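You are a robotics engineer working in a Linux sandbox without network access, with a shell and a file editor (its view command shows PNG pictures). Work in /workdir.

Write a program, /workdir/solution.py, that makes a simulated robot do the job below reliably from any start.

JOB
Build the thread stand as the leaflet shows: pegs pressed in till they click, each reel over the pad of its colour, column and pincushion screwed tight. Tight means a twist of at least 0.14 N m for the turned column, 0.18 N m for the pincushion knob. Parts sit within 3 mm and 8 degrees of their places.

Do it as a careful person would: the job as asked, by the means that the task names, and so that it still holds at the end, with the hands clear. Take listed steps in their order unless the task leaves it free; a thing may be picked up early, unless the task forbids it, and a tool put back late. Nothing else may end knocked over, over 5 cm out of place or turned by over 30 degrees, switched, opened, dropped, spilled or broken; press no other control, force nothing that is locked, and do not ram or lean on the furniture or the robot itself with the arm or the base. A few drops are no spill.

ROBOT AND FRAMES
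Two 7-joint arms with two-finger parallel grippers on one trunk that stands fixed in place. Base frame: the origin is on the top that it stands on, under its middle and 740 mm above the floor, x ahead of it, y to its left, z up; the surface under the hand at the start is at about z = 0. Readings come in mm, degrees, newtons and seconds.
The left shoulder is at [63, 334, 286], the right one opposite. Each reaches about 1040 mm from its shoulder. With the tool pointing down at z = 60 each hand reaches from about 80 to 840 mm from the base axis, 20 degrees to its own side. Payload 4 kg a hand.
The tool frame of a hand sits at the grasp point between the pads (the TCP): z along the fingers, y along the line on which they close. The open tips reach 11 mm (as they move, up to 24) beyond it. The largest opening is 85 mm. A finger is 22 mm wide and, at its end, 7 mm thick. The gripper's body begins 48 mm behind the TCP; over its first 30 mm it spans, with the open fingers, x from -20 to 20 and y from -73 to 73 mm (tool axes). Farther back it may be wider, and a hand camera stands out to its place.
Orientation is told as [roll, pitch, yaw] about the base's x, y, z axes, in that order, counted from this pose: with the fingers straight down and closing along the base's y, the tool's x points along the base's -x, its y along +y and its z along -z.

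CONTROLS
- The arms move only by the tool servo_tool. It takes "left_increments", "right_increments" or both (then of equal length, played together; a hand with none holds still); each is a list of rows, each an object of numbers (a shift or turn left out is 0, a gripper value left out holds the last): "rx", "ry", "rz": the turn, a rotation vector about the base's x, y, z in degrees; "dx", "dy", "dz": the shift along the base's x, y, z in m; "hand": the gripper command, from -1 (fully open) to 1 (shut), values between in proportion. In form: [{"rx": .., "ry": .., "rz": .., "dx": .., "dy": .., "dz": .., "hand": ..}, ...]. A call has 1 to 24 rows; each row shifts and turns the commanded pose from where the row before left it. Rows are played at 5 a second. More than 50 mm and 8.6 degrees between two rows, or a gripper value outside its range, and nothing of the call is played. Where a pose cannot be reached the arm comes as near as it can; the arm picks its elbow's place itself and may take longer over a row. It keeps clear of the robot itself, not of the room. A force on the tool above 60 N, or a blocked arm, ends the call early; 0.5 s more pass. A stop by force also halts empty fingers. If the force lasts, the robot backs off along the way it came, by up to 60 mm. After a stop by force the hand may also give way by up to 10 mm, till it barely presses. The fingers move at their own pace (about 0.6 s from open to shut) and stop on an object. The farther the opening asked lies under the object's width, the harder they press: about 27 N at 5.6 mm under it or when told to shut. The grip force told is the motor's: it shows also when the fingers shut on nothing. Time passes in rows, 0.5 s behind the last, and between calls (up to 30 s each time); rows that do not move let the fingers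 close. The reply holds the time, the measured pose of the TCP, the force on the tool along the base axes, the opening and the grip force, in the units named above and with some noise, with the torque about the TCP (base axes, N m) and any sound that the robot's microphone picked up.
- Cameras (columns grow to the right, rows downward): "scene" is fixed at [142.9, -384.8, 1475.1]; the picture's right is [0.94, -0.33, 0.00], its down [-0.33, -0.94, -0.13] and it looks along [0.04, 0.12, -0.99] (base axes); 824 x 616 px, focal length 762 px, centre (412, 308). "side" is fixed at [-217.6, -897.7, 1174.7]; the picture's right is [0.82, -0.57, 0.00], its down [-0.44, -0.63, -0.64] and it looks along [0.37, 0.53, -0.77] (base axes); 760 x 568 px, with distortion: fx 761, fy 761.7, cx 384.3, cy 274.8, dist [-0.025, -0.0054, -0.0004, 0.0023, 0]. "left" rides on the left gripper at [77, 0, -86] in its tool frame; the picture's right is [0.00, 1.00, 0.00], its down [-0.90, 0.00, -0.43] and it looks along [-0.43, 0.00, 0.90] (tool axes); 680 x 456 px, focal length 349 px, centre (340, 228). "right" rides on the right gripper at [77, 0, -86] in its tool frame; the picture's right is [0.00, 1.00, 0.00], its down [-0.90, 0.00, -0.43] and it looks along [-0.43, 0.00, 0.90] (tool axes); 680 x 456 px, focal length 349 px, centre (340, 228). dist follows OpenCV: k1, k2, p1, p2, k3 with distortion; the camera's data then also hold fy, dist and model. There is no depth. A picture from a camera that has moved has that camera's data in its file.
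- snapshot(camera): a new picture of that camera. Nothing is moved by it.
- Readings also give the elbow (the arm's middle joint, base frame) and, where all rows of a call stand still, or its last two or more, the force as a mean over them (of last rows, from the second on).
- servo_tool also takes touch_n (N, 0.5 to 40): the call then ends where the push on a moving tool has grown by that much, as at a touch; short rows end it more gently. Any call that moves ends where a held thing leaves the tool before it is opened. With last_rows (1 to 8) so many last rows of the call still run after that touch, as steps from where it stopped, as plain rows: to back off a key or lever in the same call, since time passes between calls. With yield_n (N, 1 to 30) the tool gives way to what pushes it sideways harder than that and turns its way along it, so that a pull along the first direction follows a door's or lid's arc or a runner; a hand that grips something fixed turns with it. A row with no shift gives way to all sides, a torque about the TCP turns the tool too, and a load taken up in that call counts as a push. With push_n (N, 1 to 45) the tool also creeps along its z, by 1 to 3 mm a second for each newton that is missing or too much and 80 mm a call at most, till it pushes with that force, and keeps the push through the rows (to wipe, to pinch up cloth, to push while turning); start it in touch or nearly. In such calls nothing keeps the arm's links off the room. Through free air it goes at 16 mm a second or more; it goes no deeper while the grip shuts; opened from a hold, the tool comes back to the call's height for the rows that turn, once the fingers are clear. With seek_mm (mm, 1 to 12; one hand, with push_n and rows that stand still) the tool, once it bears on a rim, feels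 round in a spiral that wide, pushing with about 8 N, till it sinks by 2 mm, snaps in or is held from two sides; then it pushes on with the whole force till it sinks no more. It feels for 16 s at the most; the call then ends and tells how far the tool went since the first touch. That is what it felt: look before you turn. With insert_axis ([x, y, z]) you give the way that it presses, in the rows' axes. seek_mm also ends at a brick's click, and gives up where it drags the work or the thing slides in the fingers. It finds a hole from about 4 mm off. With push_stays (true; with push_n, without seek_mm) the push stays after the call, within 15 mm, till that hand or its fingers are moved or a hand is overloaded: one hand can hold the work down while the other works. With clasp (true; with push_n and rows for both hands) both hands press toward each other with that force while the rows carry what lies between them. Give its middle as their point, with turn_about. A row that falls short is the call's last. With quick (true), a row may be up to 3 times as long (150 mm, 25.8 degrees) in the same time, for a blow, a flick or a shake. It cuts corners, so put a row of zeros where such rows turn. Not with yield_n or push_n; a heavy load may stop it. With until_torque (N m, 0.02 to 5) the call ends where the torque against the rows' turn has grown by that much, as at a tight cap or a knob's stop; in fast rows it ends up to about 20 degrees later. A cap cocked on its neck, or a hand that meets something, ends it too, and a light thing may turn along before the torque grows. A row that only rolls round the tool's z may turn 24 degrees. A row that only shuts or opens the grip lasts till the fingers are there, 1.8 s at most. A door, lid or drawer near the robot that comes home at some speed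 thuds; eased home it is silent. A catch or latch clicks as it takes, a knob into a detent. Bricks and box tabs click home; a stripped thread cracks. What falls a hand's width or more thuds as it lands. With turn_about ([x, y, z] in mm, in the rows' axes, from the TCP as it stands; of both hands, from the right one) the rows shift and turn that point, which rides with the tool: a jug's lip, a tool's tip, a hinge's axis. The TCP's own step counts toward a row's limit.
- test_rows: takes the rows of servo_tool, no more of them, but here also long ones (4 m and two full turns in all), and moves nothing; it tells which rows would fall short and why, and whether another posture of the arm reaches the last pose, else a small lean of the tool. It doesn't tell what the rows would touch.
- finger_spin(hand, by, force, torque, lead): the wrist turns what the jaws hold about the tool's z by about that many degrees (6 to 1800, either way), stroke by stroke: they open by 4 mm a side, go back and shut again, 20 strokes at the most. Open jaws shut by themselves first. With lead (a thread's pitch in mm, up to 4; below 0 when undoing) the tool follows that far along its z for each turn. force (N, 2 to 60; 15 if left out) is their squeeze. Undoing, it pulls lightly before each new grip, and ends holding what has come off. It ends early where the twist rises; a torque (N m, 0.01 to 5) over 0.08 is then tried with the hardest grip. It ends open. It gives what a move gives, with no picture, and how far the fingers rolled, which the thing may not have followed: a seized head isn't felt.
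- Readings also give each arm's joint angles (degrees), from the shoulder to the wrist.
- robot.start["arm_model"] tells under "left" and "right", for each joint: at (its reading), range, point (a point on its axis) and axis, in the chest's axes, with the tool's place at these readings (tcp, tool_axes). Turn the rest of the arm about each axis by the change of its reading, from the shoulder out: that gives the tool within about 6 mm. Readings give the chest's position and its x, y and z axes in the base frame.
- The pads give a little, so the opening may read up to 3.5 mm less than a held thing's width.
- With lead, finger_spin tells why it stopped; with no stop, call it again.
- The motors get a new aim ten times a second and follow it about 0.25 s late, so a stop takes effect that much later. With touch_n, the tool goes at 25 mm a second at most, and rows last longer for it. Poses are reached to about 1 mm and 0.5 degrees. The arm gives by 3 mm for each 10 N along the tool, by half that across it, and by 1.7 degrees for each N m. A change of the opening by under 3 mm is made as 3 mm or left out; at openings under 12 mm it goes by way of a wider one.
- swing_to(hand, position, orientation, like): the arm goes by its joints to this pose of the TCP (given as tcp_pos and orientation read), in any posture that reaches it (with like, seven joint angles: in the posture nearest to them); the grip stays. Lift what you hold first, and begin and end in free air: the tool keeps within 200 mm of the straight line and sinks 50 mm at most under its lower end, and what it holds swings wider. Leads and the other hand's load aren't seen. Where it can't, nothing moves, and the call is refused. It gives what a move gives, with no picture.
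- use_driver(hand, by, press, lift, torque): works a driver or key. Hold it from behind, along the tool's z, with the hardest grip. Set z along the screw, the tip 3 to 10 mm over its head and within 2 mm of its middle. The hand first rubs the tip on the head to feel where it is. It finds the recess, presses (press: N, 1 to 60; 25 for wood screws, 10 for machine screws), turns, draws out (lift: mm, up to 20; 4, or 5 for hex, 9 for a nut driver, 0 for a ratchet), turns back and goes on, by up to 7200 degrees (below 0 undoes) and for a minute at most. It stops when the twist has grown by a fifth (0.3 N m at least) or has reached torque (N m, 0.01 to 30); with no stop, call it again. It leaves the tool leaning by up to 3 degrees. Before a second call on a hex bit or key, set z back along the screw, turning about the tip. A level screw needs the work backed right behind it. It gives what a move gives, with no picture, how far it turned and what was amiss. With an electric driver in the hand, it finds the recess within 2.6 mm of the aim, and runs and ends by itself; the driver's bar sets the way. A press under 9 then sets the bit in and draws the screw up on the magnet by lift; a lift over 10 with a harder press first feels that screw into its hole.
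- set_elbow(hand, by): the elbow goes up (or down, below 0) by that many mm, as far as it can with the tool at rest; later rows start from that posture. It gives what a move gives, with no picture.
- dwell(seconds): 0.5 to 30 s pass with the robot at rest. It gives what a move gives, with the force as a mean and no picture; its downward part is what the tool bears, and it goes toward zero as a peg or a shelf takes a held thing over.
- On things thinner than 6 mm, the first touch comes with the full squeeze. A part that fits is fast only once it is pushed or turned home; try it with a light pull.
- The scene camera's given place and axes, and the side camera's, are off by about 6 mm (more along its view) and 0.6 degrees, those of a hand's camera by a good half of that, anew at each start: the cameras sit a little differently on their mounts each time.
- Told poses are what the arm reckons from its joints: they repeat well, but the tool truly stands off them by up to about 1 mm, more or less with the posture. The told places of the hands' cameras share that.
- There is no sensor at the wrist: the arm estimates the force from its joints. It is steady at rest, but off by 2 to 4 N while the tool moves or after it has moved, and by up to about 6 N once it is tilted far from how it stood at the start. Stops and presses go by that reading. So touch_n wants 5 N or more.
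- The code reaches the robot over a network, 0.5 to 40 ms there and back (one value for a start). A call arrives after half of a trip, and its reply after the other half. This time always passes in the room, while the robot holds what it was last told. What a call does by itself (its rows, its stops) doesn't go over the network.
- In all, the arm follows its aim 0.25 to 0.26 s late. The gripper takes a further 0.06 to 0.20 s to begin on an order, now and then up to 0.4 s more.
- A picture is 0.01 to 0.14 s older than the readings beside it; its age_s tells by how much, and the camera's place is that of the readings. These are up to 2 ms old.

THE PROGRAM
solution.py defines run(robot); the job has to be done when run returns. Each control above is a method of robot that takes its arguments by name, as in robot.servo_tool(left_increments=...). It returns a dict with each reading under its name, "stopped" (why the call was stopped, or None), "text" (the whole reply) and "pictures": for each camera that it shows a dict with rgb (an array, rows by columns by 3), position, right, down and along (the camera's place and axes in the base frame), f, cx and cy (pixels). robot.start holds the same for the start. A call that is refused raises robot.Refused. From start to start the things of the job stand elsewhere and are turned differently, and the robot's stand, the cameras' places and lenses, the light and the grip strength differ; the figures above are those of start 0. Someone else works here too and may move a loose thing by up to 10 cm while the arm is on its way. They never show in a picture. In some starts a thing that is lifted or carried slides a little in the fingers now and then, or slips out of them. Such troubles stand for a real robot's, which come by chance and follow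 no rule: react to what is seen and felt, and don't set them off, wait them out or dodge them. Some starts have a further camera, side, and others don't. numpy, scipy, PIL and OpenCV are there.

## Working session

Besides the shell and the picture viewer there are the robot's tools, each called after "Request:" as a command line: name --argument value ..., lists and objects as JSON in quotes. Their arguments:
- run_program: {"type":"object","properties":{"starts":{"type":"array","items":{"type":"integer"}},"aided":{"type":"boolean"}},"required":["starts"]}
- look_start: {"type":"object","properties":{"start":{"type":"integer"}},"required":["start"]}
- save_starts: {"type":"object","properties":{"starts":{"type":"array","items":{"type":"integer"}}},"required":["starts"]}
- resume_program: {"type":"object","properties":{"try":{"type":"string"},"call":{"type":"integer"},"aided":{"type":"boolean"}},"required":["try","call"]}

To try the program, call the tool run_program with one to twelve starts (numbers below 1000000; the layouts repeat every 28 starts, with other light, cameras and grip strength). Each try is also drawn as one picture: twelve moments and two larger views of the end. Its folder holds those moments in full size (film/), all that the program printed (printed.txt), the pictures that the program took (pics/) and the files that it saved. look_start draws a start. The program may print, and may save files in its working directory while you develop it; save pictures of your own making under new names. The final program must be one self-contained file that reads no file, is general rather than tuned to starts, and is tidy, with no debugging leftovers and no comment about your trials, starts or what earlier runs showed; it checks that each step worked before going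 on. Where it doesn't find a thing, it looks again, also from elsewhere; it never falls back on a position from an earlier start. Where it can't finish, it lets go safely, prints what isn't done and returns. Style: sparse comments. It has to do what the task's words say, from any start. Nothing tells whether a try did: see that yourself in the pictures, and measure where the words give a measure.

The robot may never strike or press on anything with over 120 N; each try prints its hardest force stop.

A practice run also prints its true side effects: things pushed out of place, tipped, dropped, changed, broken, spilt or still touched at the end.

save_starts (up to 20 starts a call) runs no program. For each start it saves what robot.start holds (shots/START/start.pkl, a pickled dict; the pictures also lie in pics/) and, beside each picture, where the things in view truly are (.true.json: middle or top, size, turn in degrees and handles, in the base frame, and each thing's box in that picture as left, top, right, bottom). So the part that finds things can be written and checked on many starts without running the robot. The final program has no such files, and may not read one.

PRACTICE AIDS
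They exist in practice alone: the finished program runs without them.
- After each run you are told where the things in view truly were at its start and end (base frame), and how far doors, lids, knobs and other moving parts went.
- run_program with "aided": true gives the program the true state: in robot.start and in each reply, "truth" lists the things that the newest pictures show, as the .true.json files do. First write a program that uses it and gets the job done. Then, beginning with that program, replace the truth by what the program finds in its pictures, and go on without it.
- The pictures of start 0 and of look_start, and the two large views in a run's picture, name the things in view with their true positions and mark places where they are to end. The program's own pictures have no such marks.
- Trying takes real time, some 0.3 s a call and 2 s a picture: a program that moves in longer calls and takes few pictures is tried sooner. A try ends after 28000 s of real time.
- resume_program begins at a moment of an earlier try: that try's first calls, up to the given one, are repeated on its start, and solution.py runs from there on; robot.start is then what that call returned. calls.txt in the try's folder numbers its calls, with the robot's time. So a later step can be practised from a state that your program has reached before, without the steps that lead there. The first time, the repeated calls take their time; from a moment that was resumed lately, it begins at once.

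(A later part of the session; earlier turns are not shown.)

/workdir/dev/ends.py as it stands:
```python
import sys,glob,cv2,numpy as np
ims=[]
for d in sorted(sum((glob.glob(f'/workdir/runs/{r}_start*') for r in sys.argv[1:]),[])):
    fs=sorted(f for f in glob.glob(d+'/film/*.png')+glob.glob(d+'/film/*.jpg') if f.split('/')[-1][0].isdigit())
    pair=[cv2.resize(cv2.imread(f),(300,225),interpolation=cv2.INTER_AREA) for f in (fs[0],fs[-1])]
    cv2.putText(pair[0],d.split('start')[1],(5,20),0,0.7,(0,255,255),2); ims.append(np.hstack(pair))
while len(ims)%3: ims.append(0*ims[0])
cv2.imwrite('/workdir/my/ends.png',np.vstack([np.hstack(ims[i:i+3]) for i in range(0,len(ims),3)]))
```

View /workdir/my/ends.png

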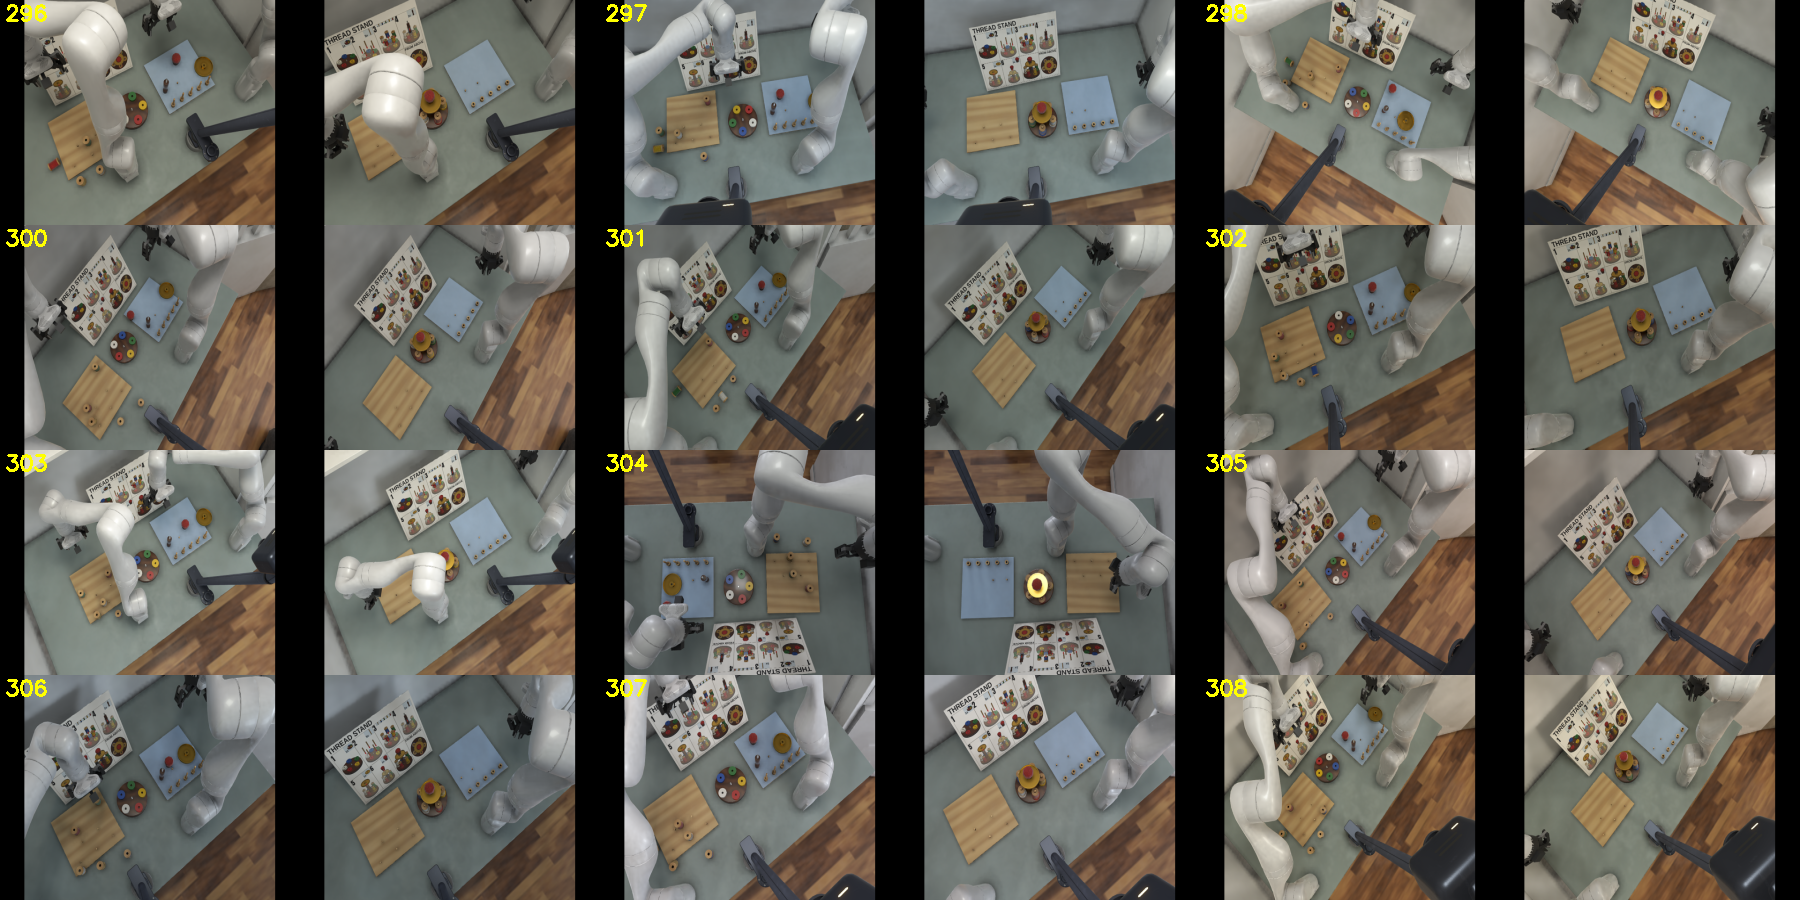

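```bash
cd /workdir; python dev/ends.py 042; awk '/CASE 3/{f=1} /CASE 4/{f=0} f' runs/042_start388/log.txt | grep -v "   pic\|test_rows" | cut -c1-260 | head -90
```

```text
[672] CASE 3
[672] SURVEY call 366
[684]    #373 swing_to l {} [229.5  89.8 310.3] F [ 0.3 -1.5 -3. ] Tz 0.09 w 85.2   
[687]    #376 swing_to l {} [359.6  90.5 309.8] F [-0.6 -1.1 -0.9] Tz 0.09 w 85.2   
[701]    #391 swing_to l {} [339.7 500.3 309.3] F [-0.5 -1.4 -1.5] Tz 0.01 w 85.2   
[703]   foot found True foot [235.5 236.1  17.5] t0.0 err [-0.5  1.1 -0.5] tt0 [0.91, 0.91]
[703]   parts 12 peg[297, 725, 4]/89 gre[189, 515, 31]/0 red[253, 595, 31]/0 whi[47, 600, 23]/1 yel[113, 506, 31]/0 blu[27, 439, 22]/1 col[219, 701, 54]/0 kno[308, -120, 33]/0 dis[215, -107, 16]/0 peg[127, -129, 42]/1 peg[126, 70, 42]/1 peg[125, -30, 42]/0 gro
[735]   parts 12 peg[297, 725, 4]/89 gre[189, 515, 31]/0 red[253, 595, 31]/0 whi[47, 600, 23]/1 yel[113, 506, 31]/1 blu[27, 439, 22]/1 col[219, 701, 54]/0 kno[308, -120, 33]/0 dis[215, -107, 16]/0 peg[127, -129, 42]/1 peg[126, 70, 42]/1 peg[125, -30, 42]/0 gro
[735] TROUBLE <run_path>.Trouble: the peg is not to be seen ['in _get', 'in fetch', 'in pick_up', 'in options']
[749] SURVEY call 402
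[752]    #403 swing_to r {} [238.7 246.1 219.8] F [-1.   0.1  0. ] Tz -0.11 w 85.2   
[763]    #411 swing_to r {} [ 280.2 -234.6  265.4] F [ 0.   0.1 -0.7] Tz -0.11 w 85.2   
[771]    #416 swing_to l {} [204.9  45.4 264.9] F [-0.6 -1.3 -0.5] Tz 0.04 w 85.2   
[784]    #427 swing_to l {} [337.6 515.5 264.7] F [ 0.8 -1.6 -0.8] Tz 0.14 w 85.2   
[791]   foot found True foot [235.6 236.   17.5] t0.0 err [-0.4  1.  -0.5] tt0 [0.88, 0.87]
[791]   parts 11 red[253, 594, 30]/0 gre[189, 515, 30]/0 whi[48, 599, 22]/0 yel[112, 505, 31]/1 blu[26, 439, 23]/0 col[219, 700, 54]/0 kno[308, -120, 33]/1 dis[215, -107, 16]/0 peg[126, -130, 42]/0 peg[126, 70, 42]/1 peg[125, -30, 42]/1 ground -410.0 875.0 362
[819]   parts 11 red[253, 594, 30]/0 gre[189, 515, 30]/0 whi[48, 599, 22]/0 yel[113, 506, 31]/0 blu[26, 439, 23]/0 col[219, 700, 54]/0 kno[308, -120, 33]/1 dis[215, -107, 16]/0 peg[126, -130, 42]/0 peg[126, 70, 42]/1 peg[125, -30, 42]/1 ground -410.0 875.0 362
[819] TROUBLE <run_path>.Trouble: the peg is not to be seen ['in _get', 'in fetch', 'in pick_up', 'in options']
[833] SURVEY call 444
[835]    #445 swing_to r {} [238.  245.5 220.2] F [-0.6 -0.4 -1. ] Tz -0.18 w 85.2   
[848]    #454 swing_to r {} [350.  -70.6 269.9] F [ 0.2 -0.3  0.3] Tz 0.02 w 85.2   
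[858]    #461 swing_to l {} [219.9  69.9 269.9] F [ 1.4 -1.2 -0.2] Tz -0.09 w 85.2   
[871]    #472 swing_to l {} [347.  539.6 270. ] F [ 0.1 -1.9 -2.7] Tz 0.12 w 85.2   
[877]   foot found True foot [235.6 235.8  17.5] t0.0 err [-0.4  0.8 -0.5] tt0 [0.91, 0.9]
[877]   parts 13 peg[405, 659, 4]/90 peg[297, 725, 4]/90 gre[190, 515, 30]/0 red[253, 594, 31]/0 whi[48, 599, 23]/1 yel[112, 505, 31]/1 blu[26, 439, 22]/0 col[219, 701, 54]/0 kno[308, -120, 33]/1 dis[215, -107, 16]/0 peg[125, -130, 42]/1 peg[126, 70, 42]/0 peg
[904]  grasp left spin 0.0 lean 75 True 61 q [-46.  40.  17.  93. -29.  58. -49.]
[904]   refit peg [406.2 658.3   4.1] t90.2 err [-0.8  0.3  0.1] tt90 S1.00 moved [ 1.  -1.   0.3] 2
[908]    #488 servo_tool l {'touch_n': 7.0} [387.9 682.4  27.1] F [ 1.  -2.2  0.4] Tz 0.11 w 16.3   
[911]    #490 servo_tool l {'touch_n': 5.0} [388.2 682.8  26.2] F [ 0.8 -1.2  0.8] Tz 0.03 w 16.3 stopped in row 6 (left hand): the force on the tool changed by as much as w  
[913] TROUBLE <run_path>.Trouble: the fingers did not get hold of the peg ['in _get', 'in fetch', 'in pick_up', 'in take']
[916] SURVEY call 494
[928]    #501 swing_to l {} [230.4  90.3 310.1] F [ 0.4 -2.5 -1.5] Tz 0.09 w 84.8   
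[943]    #518 swing_to l {} [362.4 170.4 309.9] F [ 0.8 -1.9  0. ] Tz 0.16 w 84.8   
[950]    #521 swing_to l {} [362.2 560.3 310.5] F [-0.2 -2.7 -0.8] Tz 0.24 w 84.8   
[956]   foot found True foot [235.8 235.8  17.5] t0.0 err [-0.2  0.8 -0.5] tt0 [0.93, 0.93]
[956]   parts 13 peg[297, 725, 4]/91 peg[413, 663, 7]/83?0.90 red[253, 594, 31]/1 gre[190, 514, 31]/1 whi[48, 599, 23]/0 yel[111, 505, 31]/1 blu[27, 439, 23]/1 col[220, 700, 54]/0 kno[308, -120, 33]/0 dis[215, -107, 16]/0 peg[127, -129, 42]/1 peg[125, 70, 42]/
[978]  grasp left spin 0.0 lean 75 True 34 q [-43.  43.  23.  90. -39.  66. -42.]
[978]   refit peg [412.6 663.8   5.7] t91.2 err [-2.4  1.8  1.7] tt90 S0.98 moved [ 0.1  0.6 -1.2] 2
[979]   refit peg [412.8 663.3   5.3] t91.2 err [-2.2  1.3  1.3] tt90 S0.98 moved [ 0.2 -0.5 -0.4] 2
[984]    #536 servo_tool l {'touch_n': 7.0} [410.8 665.9  28. ] F [-0.5 -1.5 -0.3] Tz 0.06 w 15.6   
[986]    #537 servo_tool l {'touch_n': 5.0} [410.8 666.4  26.1] F [ 0.2 -0.7  1.6] Tz 0.05 w 15.6   
[988]  put_down [271. 774.   7.] [ 0.7 -0.7  0. ]
[997]  carried [271. 774.   7.] spin 0.0 w 7.6 q [-51.  39.  -0. 101.  24.  41.  78.]
[997]   held peg [293.8 750.7  51.8] t90.1 err [ 0.8 -1.3  1.8] tt91 base [-31.9   0.6  29.7] was [-30.7   0.   29.7] tilt 75.1 S0.83 8
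[1000]    #546 servo_tool l {'touch_n': 5.0} [299.  747.3  33.9] F [ 1.5 -0.5 -0.7] Tz 0.07 w 7.6 stopped in row 6 (left hand): the force on the tool changed by as much as w  
[1008]    #551 set_elbow l {'by': 200} [303.4 736.5 103.8] F [ 0.9 -3.1 -0.4] Tz -0.09 w 20.8   
[1013]    #554 set_elbow l {'by': 200} [313.1 732.2 102.1] F [ 0.5 -1.7  1.3] Tz -0.02 w 20.8   
[1013]  grasp left spin 180.0 lean -60 False 54 q [ -23.   41.   25.  102.   21.   44. -108.]
[1013]   refit peg [292.1 751.8   4.1] t89.6 err [ 2.1  3.8 -5.9] tt80 S0.50 moved [-2.9  1.8  0.1] 2
[1013] TROUBLE <run_path>.Trouble: the peg is not where it was ['in _get', 'in fetch', 'in pick_up', 'in g', 'in close_in']
[1015] SURVEY call 556
[1042]    #579 swing_to l {} [337.3 515.1 265.4] F [-1.4 -1.5 -0.1] Tz 0.17 w 85.2   
[1048]   foot found True foot [235.6 236.   17.5] t0.0 err [-0.4  1.  -0.5] tt0 [0.83, 0.83]
[1048]   parts 11 red[253, 594, 31]/0 gre[190, 515, 31]/0 whi[48, 599, 22]/0 blu[26, 439, 23]/0 yel[112, 506, 31]/2 col[219, 701, 54]/0 kno[308, -120, 33]/0 dis[215, -107, 16]/0 peg[126, -130, 42]/1 peg[126, 70, 42]/1 peg[125, -29, 42]/0 ground -410.0 875.0 36
[1083]    #597 set_elbow r {'by': 200} [299.   92.9 269.9] F [-0.8  0.5 -0.7] Tz -0.11 w 13.7   
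[1100]   parts 13 peg[299, 725, 4]/89 peg[289, 749, 9]/80?0.90 gre[190, 515, 30]/0 red[255, 594, 30]/0 yel[113, 506, 31]/0 blu[26, 439, 23]/0 whi[49, 599, 22]/0 col[220, 700, 54]/0 kno[308, -120, 33]/0 dis[215, -107, 16]/0 peg[126, -130, 42]/1 peg[126, 70, 42]
[1100] TROUBLE <run_path>.Trouble: the peg is not to be seen ['in _get', 'in fetch', 'in pick_up', 'in options']
[1117] SURVEY call 607
[1130]    #614 swing_to l {} [219.6  70.2 269.7] F [ 1.4 -1.5  0.1] Tz 0.07 w 84.8   
[1149]    #633 swing_to l {} [352.3 540.6 269.6] F [ 0.6 -2.2 -0.8] Tz 0.13 w 84.8   
[1155]   foot found True foot [235.7 235.7  17.5] t0.0 err [-0.3  0.7 -0.5] tt0 [0.87, 0.86]
[1155]   parts 12 peg[288, 749, 10]/80?0.88 gre[190, 515, 31]/0 red[253, 594, 31]/0 whi[49, 598, 23]/1 yel[112, 505, 31]/0 blu[27, 439, 22]/0 col[219, 700, 55]/0 kno[308, -120, 33]/0 dis[215, -107, 16]/0 peg[126, -130, 42]/0 peg[126, 70, 42]/1 peg[126, -30, 42
[1195]    #651 set_elbow r {'by': 200} [299.5  92.2 270.4] F [-0.4  0.2  0.4] Tz -0.05 w 13.9   
[1213]   parts 13 peg[299, 725, 4]/89 peg[289, 749, 9]/80?0.89 gre[191, 515, 31]/1 red[255, 594, 30]/0 yel[114, 505, 31]/0 whi[49, 599, 23]/0 blu[27, 439, 22]/0 col[220, 700, 54]/0 kno[309, -120, 33]/1 dis[215, -107, 16]/0 peg[126, -130, 42]/0 peg[126, 70, 42]
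[1213] TROUBLE <run_path>.Trouble: the peg is not to be seen ['in _get', 'in fetch', 'in pick_up', 'in options']
[1230] SURVEY call 661
[1257]    #686 swing_to l {} [362.2 560.5 310.3] F [ 1.5  0.1 -1.9] Tz 0.02 w 84.8   
[1263]   foot found True foot [235.9 235.7  17.5] t0.0 err [-0.1  0.7 -0.5] tt0 [0.89, 0.89]
[1263]   parts 13 peg[288, 749, 12]/77?0.87 peg[298, 725, 4]/90 red[253, 594, 31]/1 gre[190, 515, 31]/0 whi[49, 599, 23]/0 yel[112, 505, 31]/0 blu[27, 439, 23]/1 col[219, 701, 54]/0 kno[308, -120, 33]/1 dis[215, -107, 16]/0 peg[127, -129, 42]/1 peg[125, 70, 42
[1288]    #699 set_elbow l {'by': 200} [219.  683.5 219.9] F [ 0.6 -1.7 -0.2] Tz 0.23 w 38.4   
[1289]  grasp left spin 225.0 lean -60 False 72 q [-99.  45.   9. 106. -56.  80. -22.]
[1289]   refit column [220.4 700.4  54.4] t1.3 err [-0.6  0.4 -0.6] tt0 S0.81 moved [ 1.  -0.1  0.1] 2
[1294]    #703 servo_tool l {'touch_n': 7.0} [211.  702.2  78.2] F [ 1.4 -0.9  0.4] Tz 0.37 w 37.9   
[1296]  put_down [470.2 -65.1  17.2] [-1.  -0.2  0. ]
[1307]    #710 set_elbow l {'by': 200} [379.7  23.6 240.8] F [ 1.8 -1.3 -1.1] Tz 0.24 w 24.4   
[1310]  carried [470.2 -65.1  17.2] spin 180.0 w 24.4 q [  54.   45.  -20.  100.   63.   51. -127.]
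[1310]   held column [418.8 -73.3  60.9] t87.3 err [-0.2  1.7 -1.1] tt86 base [62.8 -1.3 50.9] was [62.5  0.  48. ] tilt -57.3 S0.81 8
[1312]    #714 servo_tool l {'touch_n': 5.0} [392.3 -81.7  26.3] F [ 0.4 -0.5  1.6] Tz 0.19 w 24.4 stopped in row 7 (left hand): the force on the tool changed by as much as w  
```

View /workdir/my/ends.png

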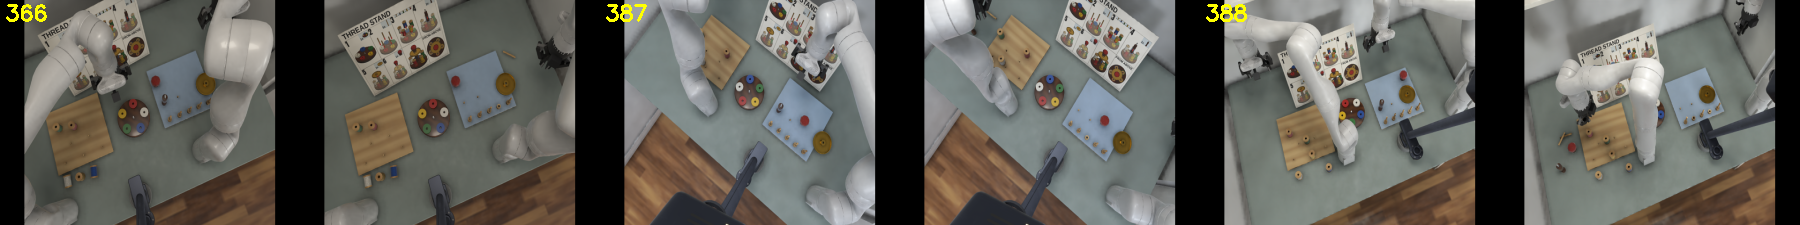

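```bash
cd /workdir; cp solution.py keep/solution_043.py; cmp solution.py dev/final.py && echo clean; cat dev/p2a_view.py dev/p2c_scene.py
```

```text
clean


# ---------------------------------------------------------------- cameras

class Eye:
    """What is learnt about a hand's camera: how it sits off its told place, and its colour cast."""

    def __init__(self):
        self.trim = np.zeros(6)
        self.tints = np.zeros((160, 160))
        self.level = np.log(125.0)


class View:
    """A hand camera's picture. Its maps (clear, labels, odds) have half the picture's size."""

    def __init__(self, picture, eye, pose, opening, bodies):
        self.picture, self.eye, self.pose, self.opening = picture, eye, pose, opening
        self.rgb = picture['rgb']
        self.size = np.array(self.rgb.shape[1::-1])
        self.told = np.column_stack([picture[k] for k in ('right', 'down', 'along')])
        fingers = [pose[0] + box_corners(corners) @ pose[1].T for corners in self.hand()]
        self.clear = ~self.silhouette(fingers + bodies, 3)
        self.clear[[0, -1]] = self.clear[:, [0, -1]] = False
        self.labels = self.odds = None

    def silhouette(self, bodies, border):
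        mask = np.zeros(self.size[::-1] // 2, np.uint8)
        for body in bodies:
            body = body[(body - self.picture['position']) @ self.told[:, 2] > 10]
            if len(body) > 2:
                cv2.fillConvexPoly(mask, cv2.convexHull((self.project(body) // 2).astype(np.int32)), 1)
        return cv2.dilate(mask, np.ones((border, border), np.uint8)).astype(bool)

    def hand(self):
        low, high = hand_boxes(self.opening, max(self.opening - 2.5, 0))
        return [np.array([a, b]) * [1, side, 1] for a, b in zip(low[:4], high[:4]) for side in (1, -1)]

    def camera(self, trim=0.0):
        trim = self.eye.trim + trim
        return self.picture['position'] + self.told @ trim[:3], self.told @ Rotation.from_rotvec(trim[3:], degrees=True).as_matrix()

    def project(self, points, trim=0.0):
        place, axes = self.camera(trim)
        q, lens = (points - place) @ axes, self.picture
        x, y = (np.clip(q[..., i] / np.maximum(q[..., 2], 1), -5, 5) for i in (0, 1))
        if lens.get('dist') is not None:
            k1, k2, p1, p2, k3 = lens['dist']
            r2 = np.minimum(x * x + y * y, 2)
            k = 1 + r2 * (k1 + r2 * (k2 + r2 * k3))
            x, y = x * k + 2 * p1 * x * y + p2 * (r2 + 2 * x * x), y * k + p1 * (r2 + 2 * y * y) + 2 * p2 * x * y
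        return np.stack([x * lens['f'] + lens['cx'] - 0.5, y * lens.get('fy', lens['f']) + lens['cy'] - 0.5], -1)

    def below(self, height):
        """Where each pixel's ray meets a level plane."""
        place, axes = self.camera()
        rows, columns = 2 * np.indices(self.clear.shape, np.float32) + 1
        lens = self.picture
        rays = np.dstack([columns - lens['cx'], rows - lens['cy'], 0 * rows + lens['f']]) @ axes.T.astype(np.float32)
        return place.astype(np.float32) + rays * np.float32(place[2] - height) / np.maximum(-rays[..., 2:], 1)

    def cells(self, uv):
        """The maps' rows and columns at these picture points."""
        return tuple(np.moveaxis(np.clip((uv + 0.5) // 2, 0, self.size // 2 - 1).astype(int), -1, 0)[::-1])

    def sees(self, points, things):
        """Which points are in the picture and hidden by neither the hand nor the things."""
        place = self.camera()[0]
        uv = self.project(points)
        seen = ((uv > 4) & (uv < self.size - 5)).all(1)
        start, rays = (place - self.pose[0]) @ self.pose[1], (points - place) @ self.pose[1]
        for corners in self.hand():
            cuts = (corners[:, None] - start) / np.where(abs(rays) < 1e-9, 1e-9, rays)
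            enter, leave = cuts.min(0).max(1), cuts.max(0).min(1)
            seen &= ~((enter < leave) & (enter < 1) & (leave > 0))
        for thing in things:
            if seen.any():
                seen[seen] = ~thing.hides(points[seen], place)
        return seen

    def edges(self, uv, normals, reach):
        """Contrast along each normal, in steps of half a pixel."""
        steps = np.arange(-reach - 1, reach + 1.01, 0.5)
        across = normals[:, ::-1] * [1, -1]
        lines = (uv[:, None, None] + across[:, None, None] * np.array([-1.0, 0, 1])[:, None, None]
                 + normals[:, None, None] * steps[:, None]).astype(np.float32)
        colours = cv2.remap(self.rgb, lines.reshape(len(uv), -1, 2), None, cv2.INTER_CUBIC, borderMode=cv2.BORDER_REPLICATE)
        colours = colours.reshape(len(uv), 3, -1, 3).mean(1) @ np.array([[1 / 3, 1.3, 0], [1 / 3, -1.3, -1.3], [1 / 3, 0, 1.3]])
        change = colours[:, 4:] - colours[:, :-4]
        return steps[2:-2], np.linalg.norm(change, axis=2) / (colours[..., 0].mean(1, keepdims=True) + 25)


def fit(build, spread, views, others=(), slack=3.0, trimmed=False):
    """Moves the things that build(x) gives until their contours lie on the pictures' edges.

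    x starts at zero with the given spread; if trimmed, its last six numbers adjust the camera.
    Returns x, and the share of the contours that found an edge.
    """
    spread = np.array(spread, float)
    x, nudges = np.zeros(len(spread)), np.diag(np.full(len(spread), 0.05))
    for width in slack * np.array([1, 0.7, 0.45, 0.3, 0, 0]):
        variants = [(build(v), v[-6:] if trimmed else 0.0) for v in [x, *(x + nudges)]]
        things, trim = variants[0]
        found = []
        for view in views:
            place = view.camera(trim)[0]
            scale = view.picture['f'] / np.linalg.norm(things[0].middle - place)
            lines = [thing.contour(place, 5 / scale) for thing in things]
            points, tangents = (np.concatenate(column) for column in zip(*lines))
            seen = view.sees(points, [*things, *others])
            if seen.sum() < 8:
                continue
            uv = np.array([view.project(np.concatenate([new.base + (line[0] - old.base) @ align(old.axis, new.axis).T
                                                        for line, old, new in zip(lines, things, moved)])[seen], shift)
                           for moved, shift in variants])
            normals = unit(view.project(points[seen] + tangents[seen] * 0.2, trim) - uv[0])[:, ::-1] * [1, -1]
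            blur = max(width * scale, 1.0)
            steps, contrast = view.edges(uv[0], normals, np.ceil(2 * blur) + 1)
            inner = contrast[:, 1:-1]
            peaks = (inner >= contrast[:, :-2]) & (inner >= contrast[:, 2:])
            best = (peaks * np.sqrt(inner) * np.exp(-0.5 * (steps[1:-1] / blur) ** 2)).argmax(1) + 1
            before, at, after = (contrast[np.arange(len(best)), best + k] for k in (-1, 0, 1))
            miss = steps[best] + 0.25 * np.clip((after - before) / np.maximum(2 * at - before - after, 1e-6), -1, 1)
            strength = np.clip((at - 0.04) / 0.15, 0, 1) * peaks.any(1)
            found.append((((uv[1:] - uv[0]) * normals).sum(2).T / 0.05, miss, strength, np.full(len(miss), 0.6 * blur)))
        if not found:
            return x, 0.0
        slopes, miss, strength, scatter = (np.concatenate(column) for column in zip(*found))
        change = np.zeros(len(x))
        for _ in range(4):
            weights = strength / (scatter ** 2 + (miss - slopes @ change) ** 2) / 3
            firmness = slopes.T @ (slopes * weights[:, None]) + np.diag(spread ** -2)
            change = np.linalg.solve(firmness, slopes.T @ (weights * miss) - x / spread ** 2)
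        x = x + change
    return x, np.mean(np.minimum(2 * strength, 1) * (abs(miss - slopes @ change) < 1.0))


# ---------------------------------------------------------------- the scene

class Step:
    """A part and its pad (None: the middle); the heights at which it enters, comes to rest and is home."""

    def __init__(self, name, shape, pad, entry, rest, home=None, twist=None):
        self.name, self.shape, self.pad = name, shape, pad
        self.entry, self.rest, self.home, self.twist = entry, rest, home or rest, twist

    def __str__(self):
        return f'peg in the {self.pad} pad' if self.shape is PEG else self.name

    def on(self, foot, height):
        return Thing(self.name, self.shape, foot.place(self.pad) + UP * height)


# The leaflet's order; within a stage it is free.
STAGES = ([Step('peg', PEG, c, PAD_TOP, FOOT_TOP) for c in COLOURS],
          [Step(c + ' reel', REELS[c], c, 90.0, PAD_TOP) for c in COLOURS],
          [Step('column', COLUMN, None, STUD_TOP, 27.0, FOOT_TOP, twist=0.25)],
          [Step('dish', DISH, None, 131.0, 107.0)],
          [Step('knob', KNOB, None, 131.0, 130.0, 123.0, twist=0.35)])
STEPS = [step for stage in STAGES for step in stage]


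class Scene:
    """Where things are believed to be. A loose part is a list: the part, then its socket if it has one."""

    def __init__(self):
        self.ground = self.foot = None
        self.loose, self.sockets, self.mounted = [], [], {}

    def stand(self, foot=None, without=None):
        foot = foot or self.foot
        return foot.pieces() + [step.on(foot, height) for step, height in self.mounted.items() if step is not without]

    def things(self, without=None):
        everything = self.stand() + self.sockets + [thing for part in self.loose for thing in part]
        return [thing for thing in everything if thing is not without]

    def near(self, thing, reach=170):
        return [other for other in self.things(thing) if gap(other.middle, thing.middle) < reach]

    def find_foot(self, views):
        """Checks the foot where it was, or else looks for it everywhere."""
        def confirmed(foot):
            chosen = best_views(views, foot.base + UP * PAD_TOP, [])
            for slack in (7.0, 3.0):
                foot, support, _ = self.fitted_foot(foot, chosen, slack=slack)
            if support > (0.55 if all(view.eye.trim.any() for view in chosen) else 0.3) and likeness(self.stand(foot), chosen, self.ground)[0] > 0.7:
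                self.foot = foot
            return self.foot is foot

        if self.foot and confirmed(self.foot):
            return True
        postures = [self.stand(Foot([0, 0, 0], turn)) for turn in np.arange(0, 360, 10.0)]
        for place in seeds(DISC, views, self.ground, [], 15)[:2]:
            for _ in range(3 if self.mounted else 1):
                chosen = best_views(views, place + UP * PAD_TOP, [])
                things = best_posture(postures, place, chosen, self.ground, []) if chosen else postures[0]
                place = things[0].base
            if chosen and confirmed(Foot(place, heading(things[1].base - place))):
                return True
        return False

    def fitted_foot(self, foot, views, others=(), slack=4.0, trimmed=False, without=None):
        """The foot fitted to the views, the support for it, and the change to the camera's trim."""
        def moved(x):
            return Foot(foot.base + [x[0], x[1], 0], foot.turn + x[2])

        spread = [slack] * 3 + [3, 3, 7, 0.35, 0.35, 0.35] * trimmed
        x, support = fit(lambda x: self.stand(moved(x), without), spread, views, others, slack, trimmed)
        return moved(x), support, x[3:]

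    def fit_foot(self, view, others, without=None):
        """Corrects the foot's place from a close view; False if it is not there."""
        foot, support, _ = self.fitted_foot(self.foot, [view], others, without=without)
        if support < 0.75:
            for shift in flat(np.arange(4) * 90.0) * 6:
                other = self.fitted_foot(Foot(self.foot.base + shift, self.foot.turn), [view], others, without=without)
                foot, support = other[:2] if other[1] > support + 0.04 else (foot, support)
        if support > 0.55:
            self.foot = foot
        return support > 0.55

    def open_steps(self):
        """The steps of the first unfinished stage whose parts are not on the stand."""
        return next(filter(None, ([step for step in stage if step not in self.mounted] for stage in STAGES)), [])

    def seats(self, sockets, wanted):
        """For each socket and each open place of the stand, the parts that may stand in it."""
        yield from ([[Thing('peg', PEG, socket.base), socket]] for socket in sockets if 'peg' in wanted)
        shapes = {step.name: step.shape for step in self.open_steps()}
        for step in self.open_steps():
            yield [[Thing(name, shape, step.on(self.foot, step.rest + (shape is PEG)).base)] for name, shape in shapes.items()]

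    def find_parts(self, views, wanted):
        """Looks for the loose parts of the wanted names, the plainly placed ones first; returns their sightings."""
        sockets = self.sockets + [socket for part in self.loose for socket in part[1:]]
        found, known, wanted, ground = [], self.stand(), list(wanted), self.ground

        def keep(new):
            for sighting in list(new):
                if sighting.part.name in wanted:
                    wanted.remove(sighting.part.name)
                    found.append(sighting)
                    known.extend(sighting.things)
                    explain(sighting.things, views, ground)

        for view in views:
            view.odds = None
        for options in self.seats(sockets, wanted):
            chosen, near = surroundings(options[0][0].top, views, known)
            there = [Sighting(things, chosen, ground, near, seated=True) for things in options if chosen]
            keep(sighting for sighting in sorted(there, key=lambda sighting: -sighting.like)[:1] if sighting.clear)
        explain(self.stand() + sockets, views, ground)
        for thorough in (False, True):
            for name, shape in (('dish', DISH), ('knob', KNOB), ('column', COLUMN)):
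                keep(sightings(name, shape, views, ground, known, 3 if thorough else 6, thorough) if name in wanted else [])
            keep(sort_reels([c for c in COLOURS if c + ' reel' in wanted], views, ground, known, thorough))
            for _ in range(wanted.count('peg') if thorough else int('peg' in wanted)):
                pegs = sightings('peg', PEG, views, ground, known, 4 if thorough else 10, thorough)
                keep(pegs[:1] if thorough else pegs)
        self.loose = [sighting.things for sighting in found]
        self.sockets = [socket for socket in sockets if all(gap(socket.base, t.base) > 15 for t in known if t.shape is SOCKET)]
        return found

    def adopt(self):
        """Counts a loose part that stands in its own place as put there; a peg is fitted anew, for its click."""
        for step, part in itertools.product(self.open_steps(), list(self.loose)):
            thing = part[0]
            if (thing.name == step.name and step.shape is not PEG and thing.tilt < 8
                    and gap(thing.base, self.foot.place(step.pad)) < 4 and thing.base[2] < max(step.entry - 3, step.rest + 3)):
                self.mounted[step] = max(thing.base[2], step.home)
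                self.loose.remove(part)

    def on_foot(self, thing):
        return gap(thing.cloud(), self.foot.base).min() < FOOT_RADIUS - 5
```

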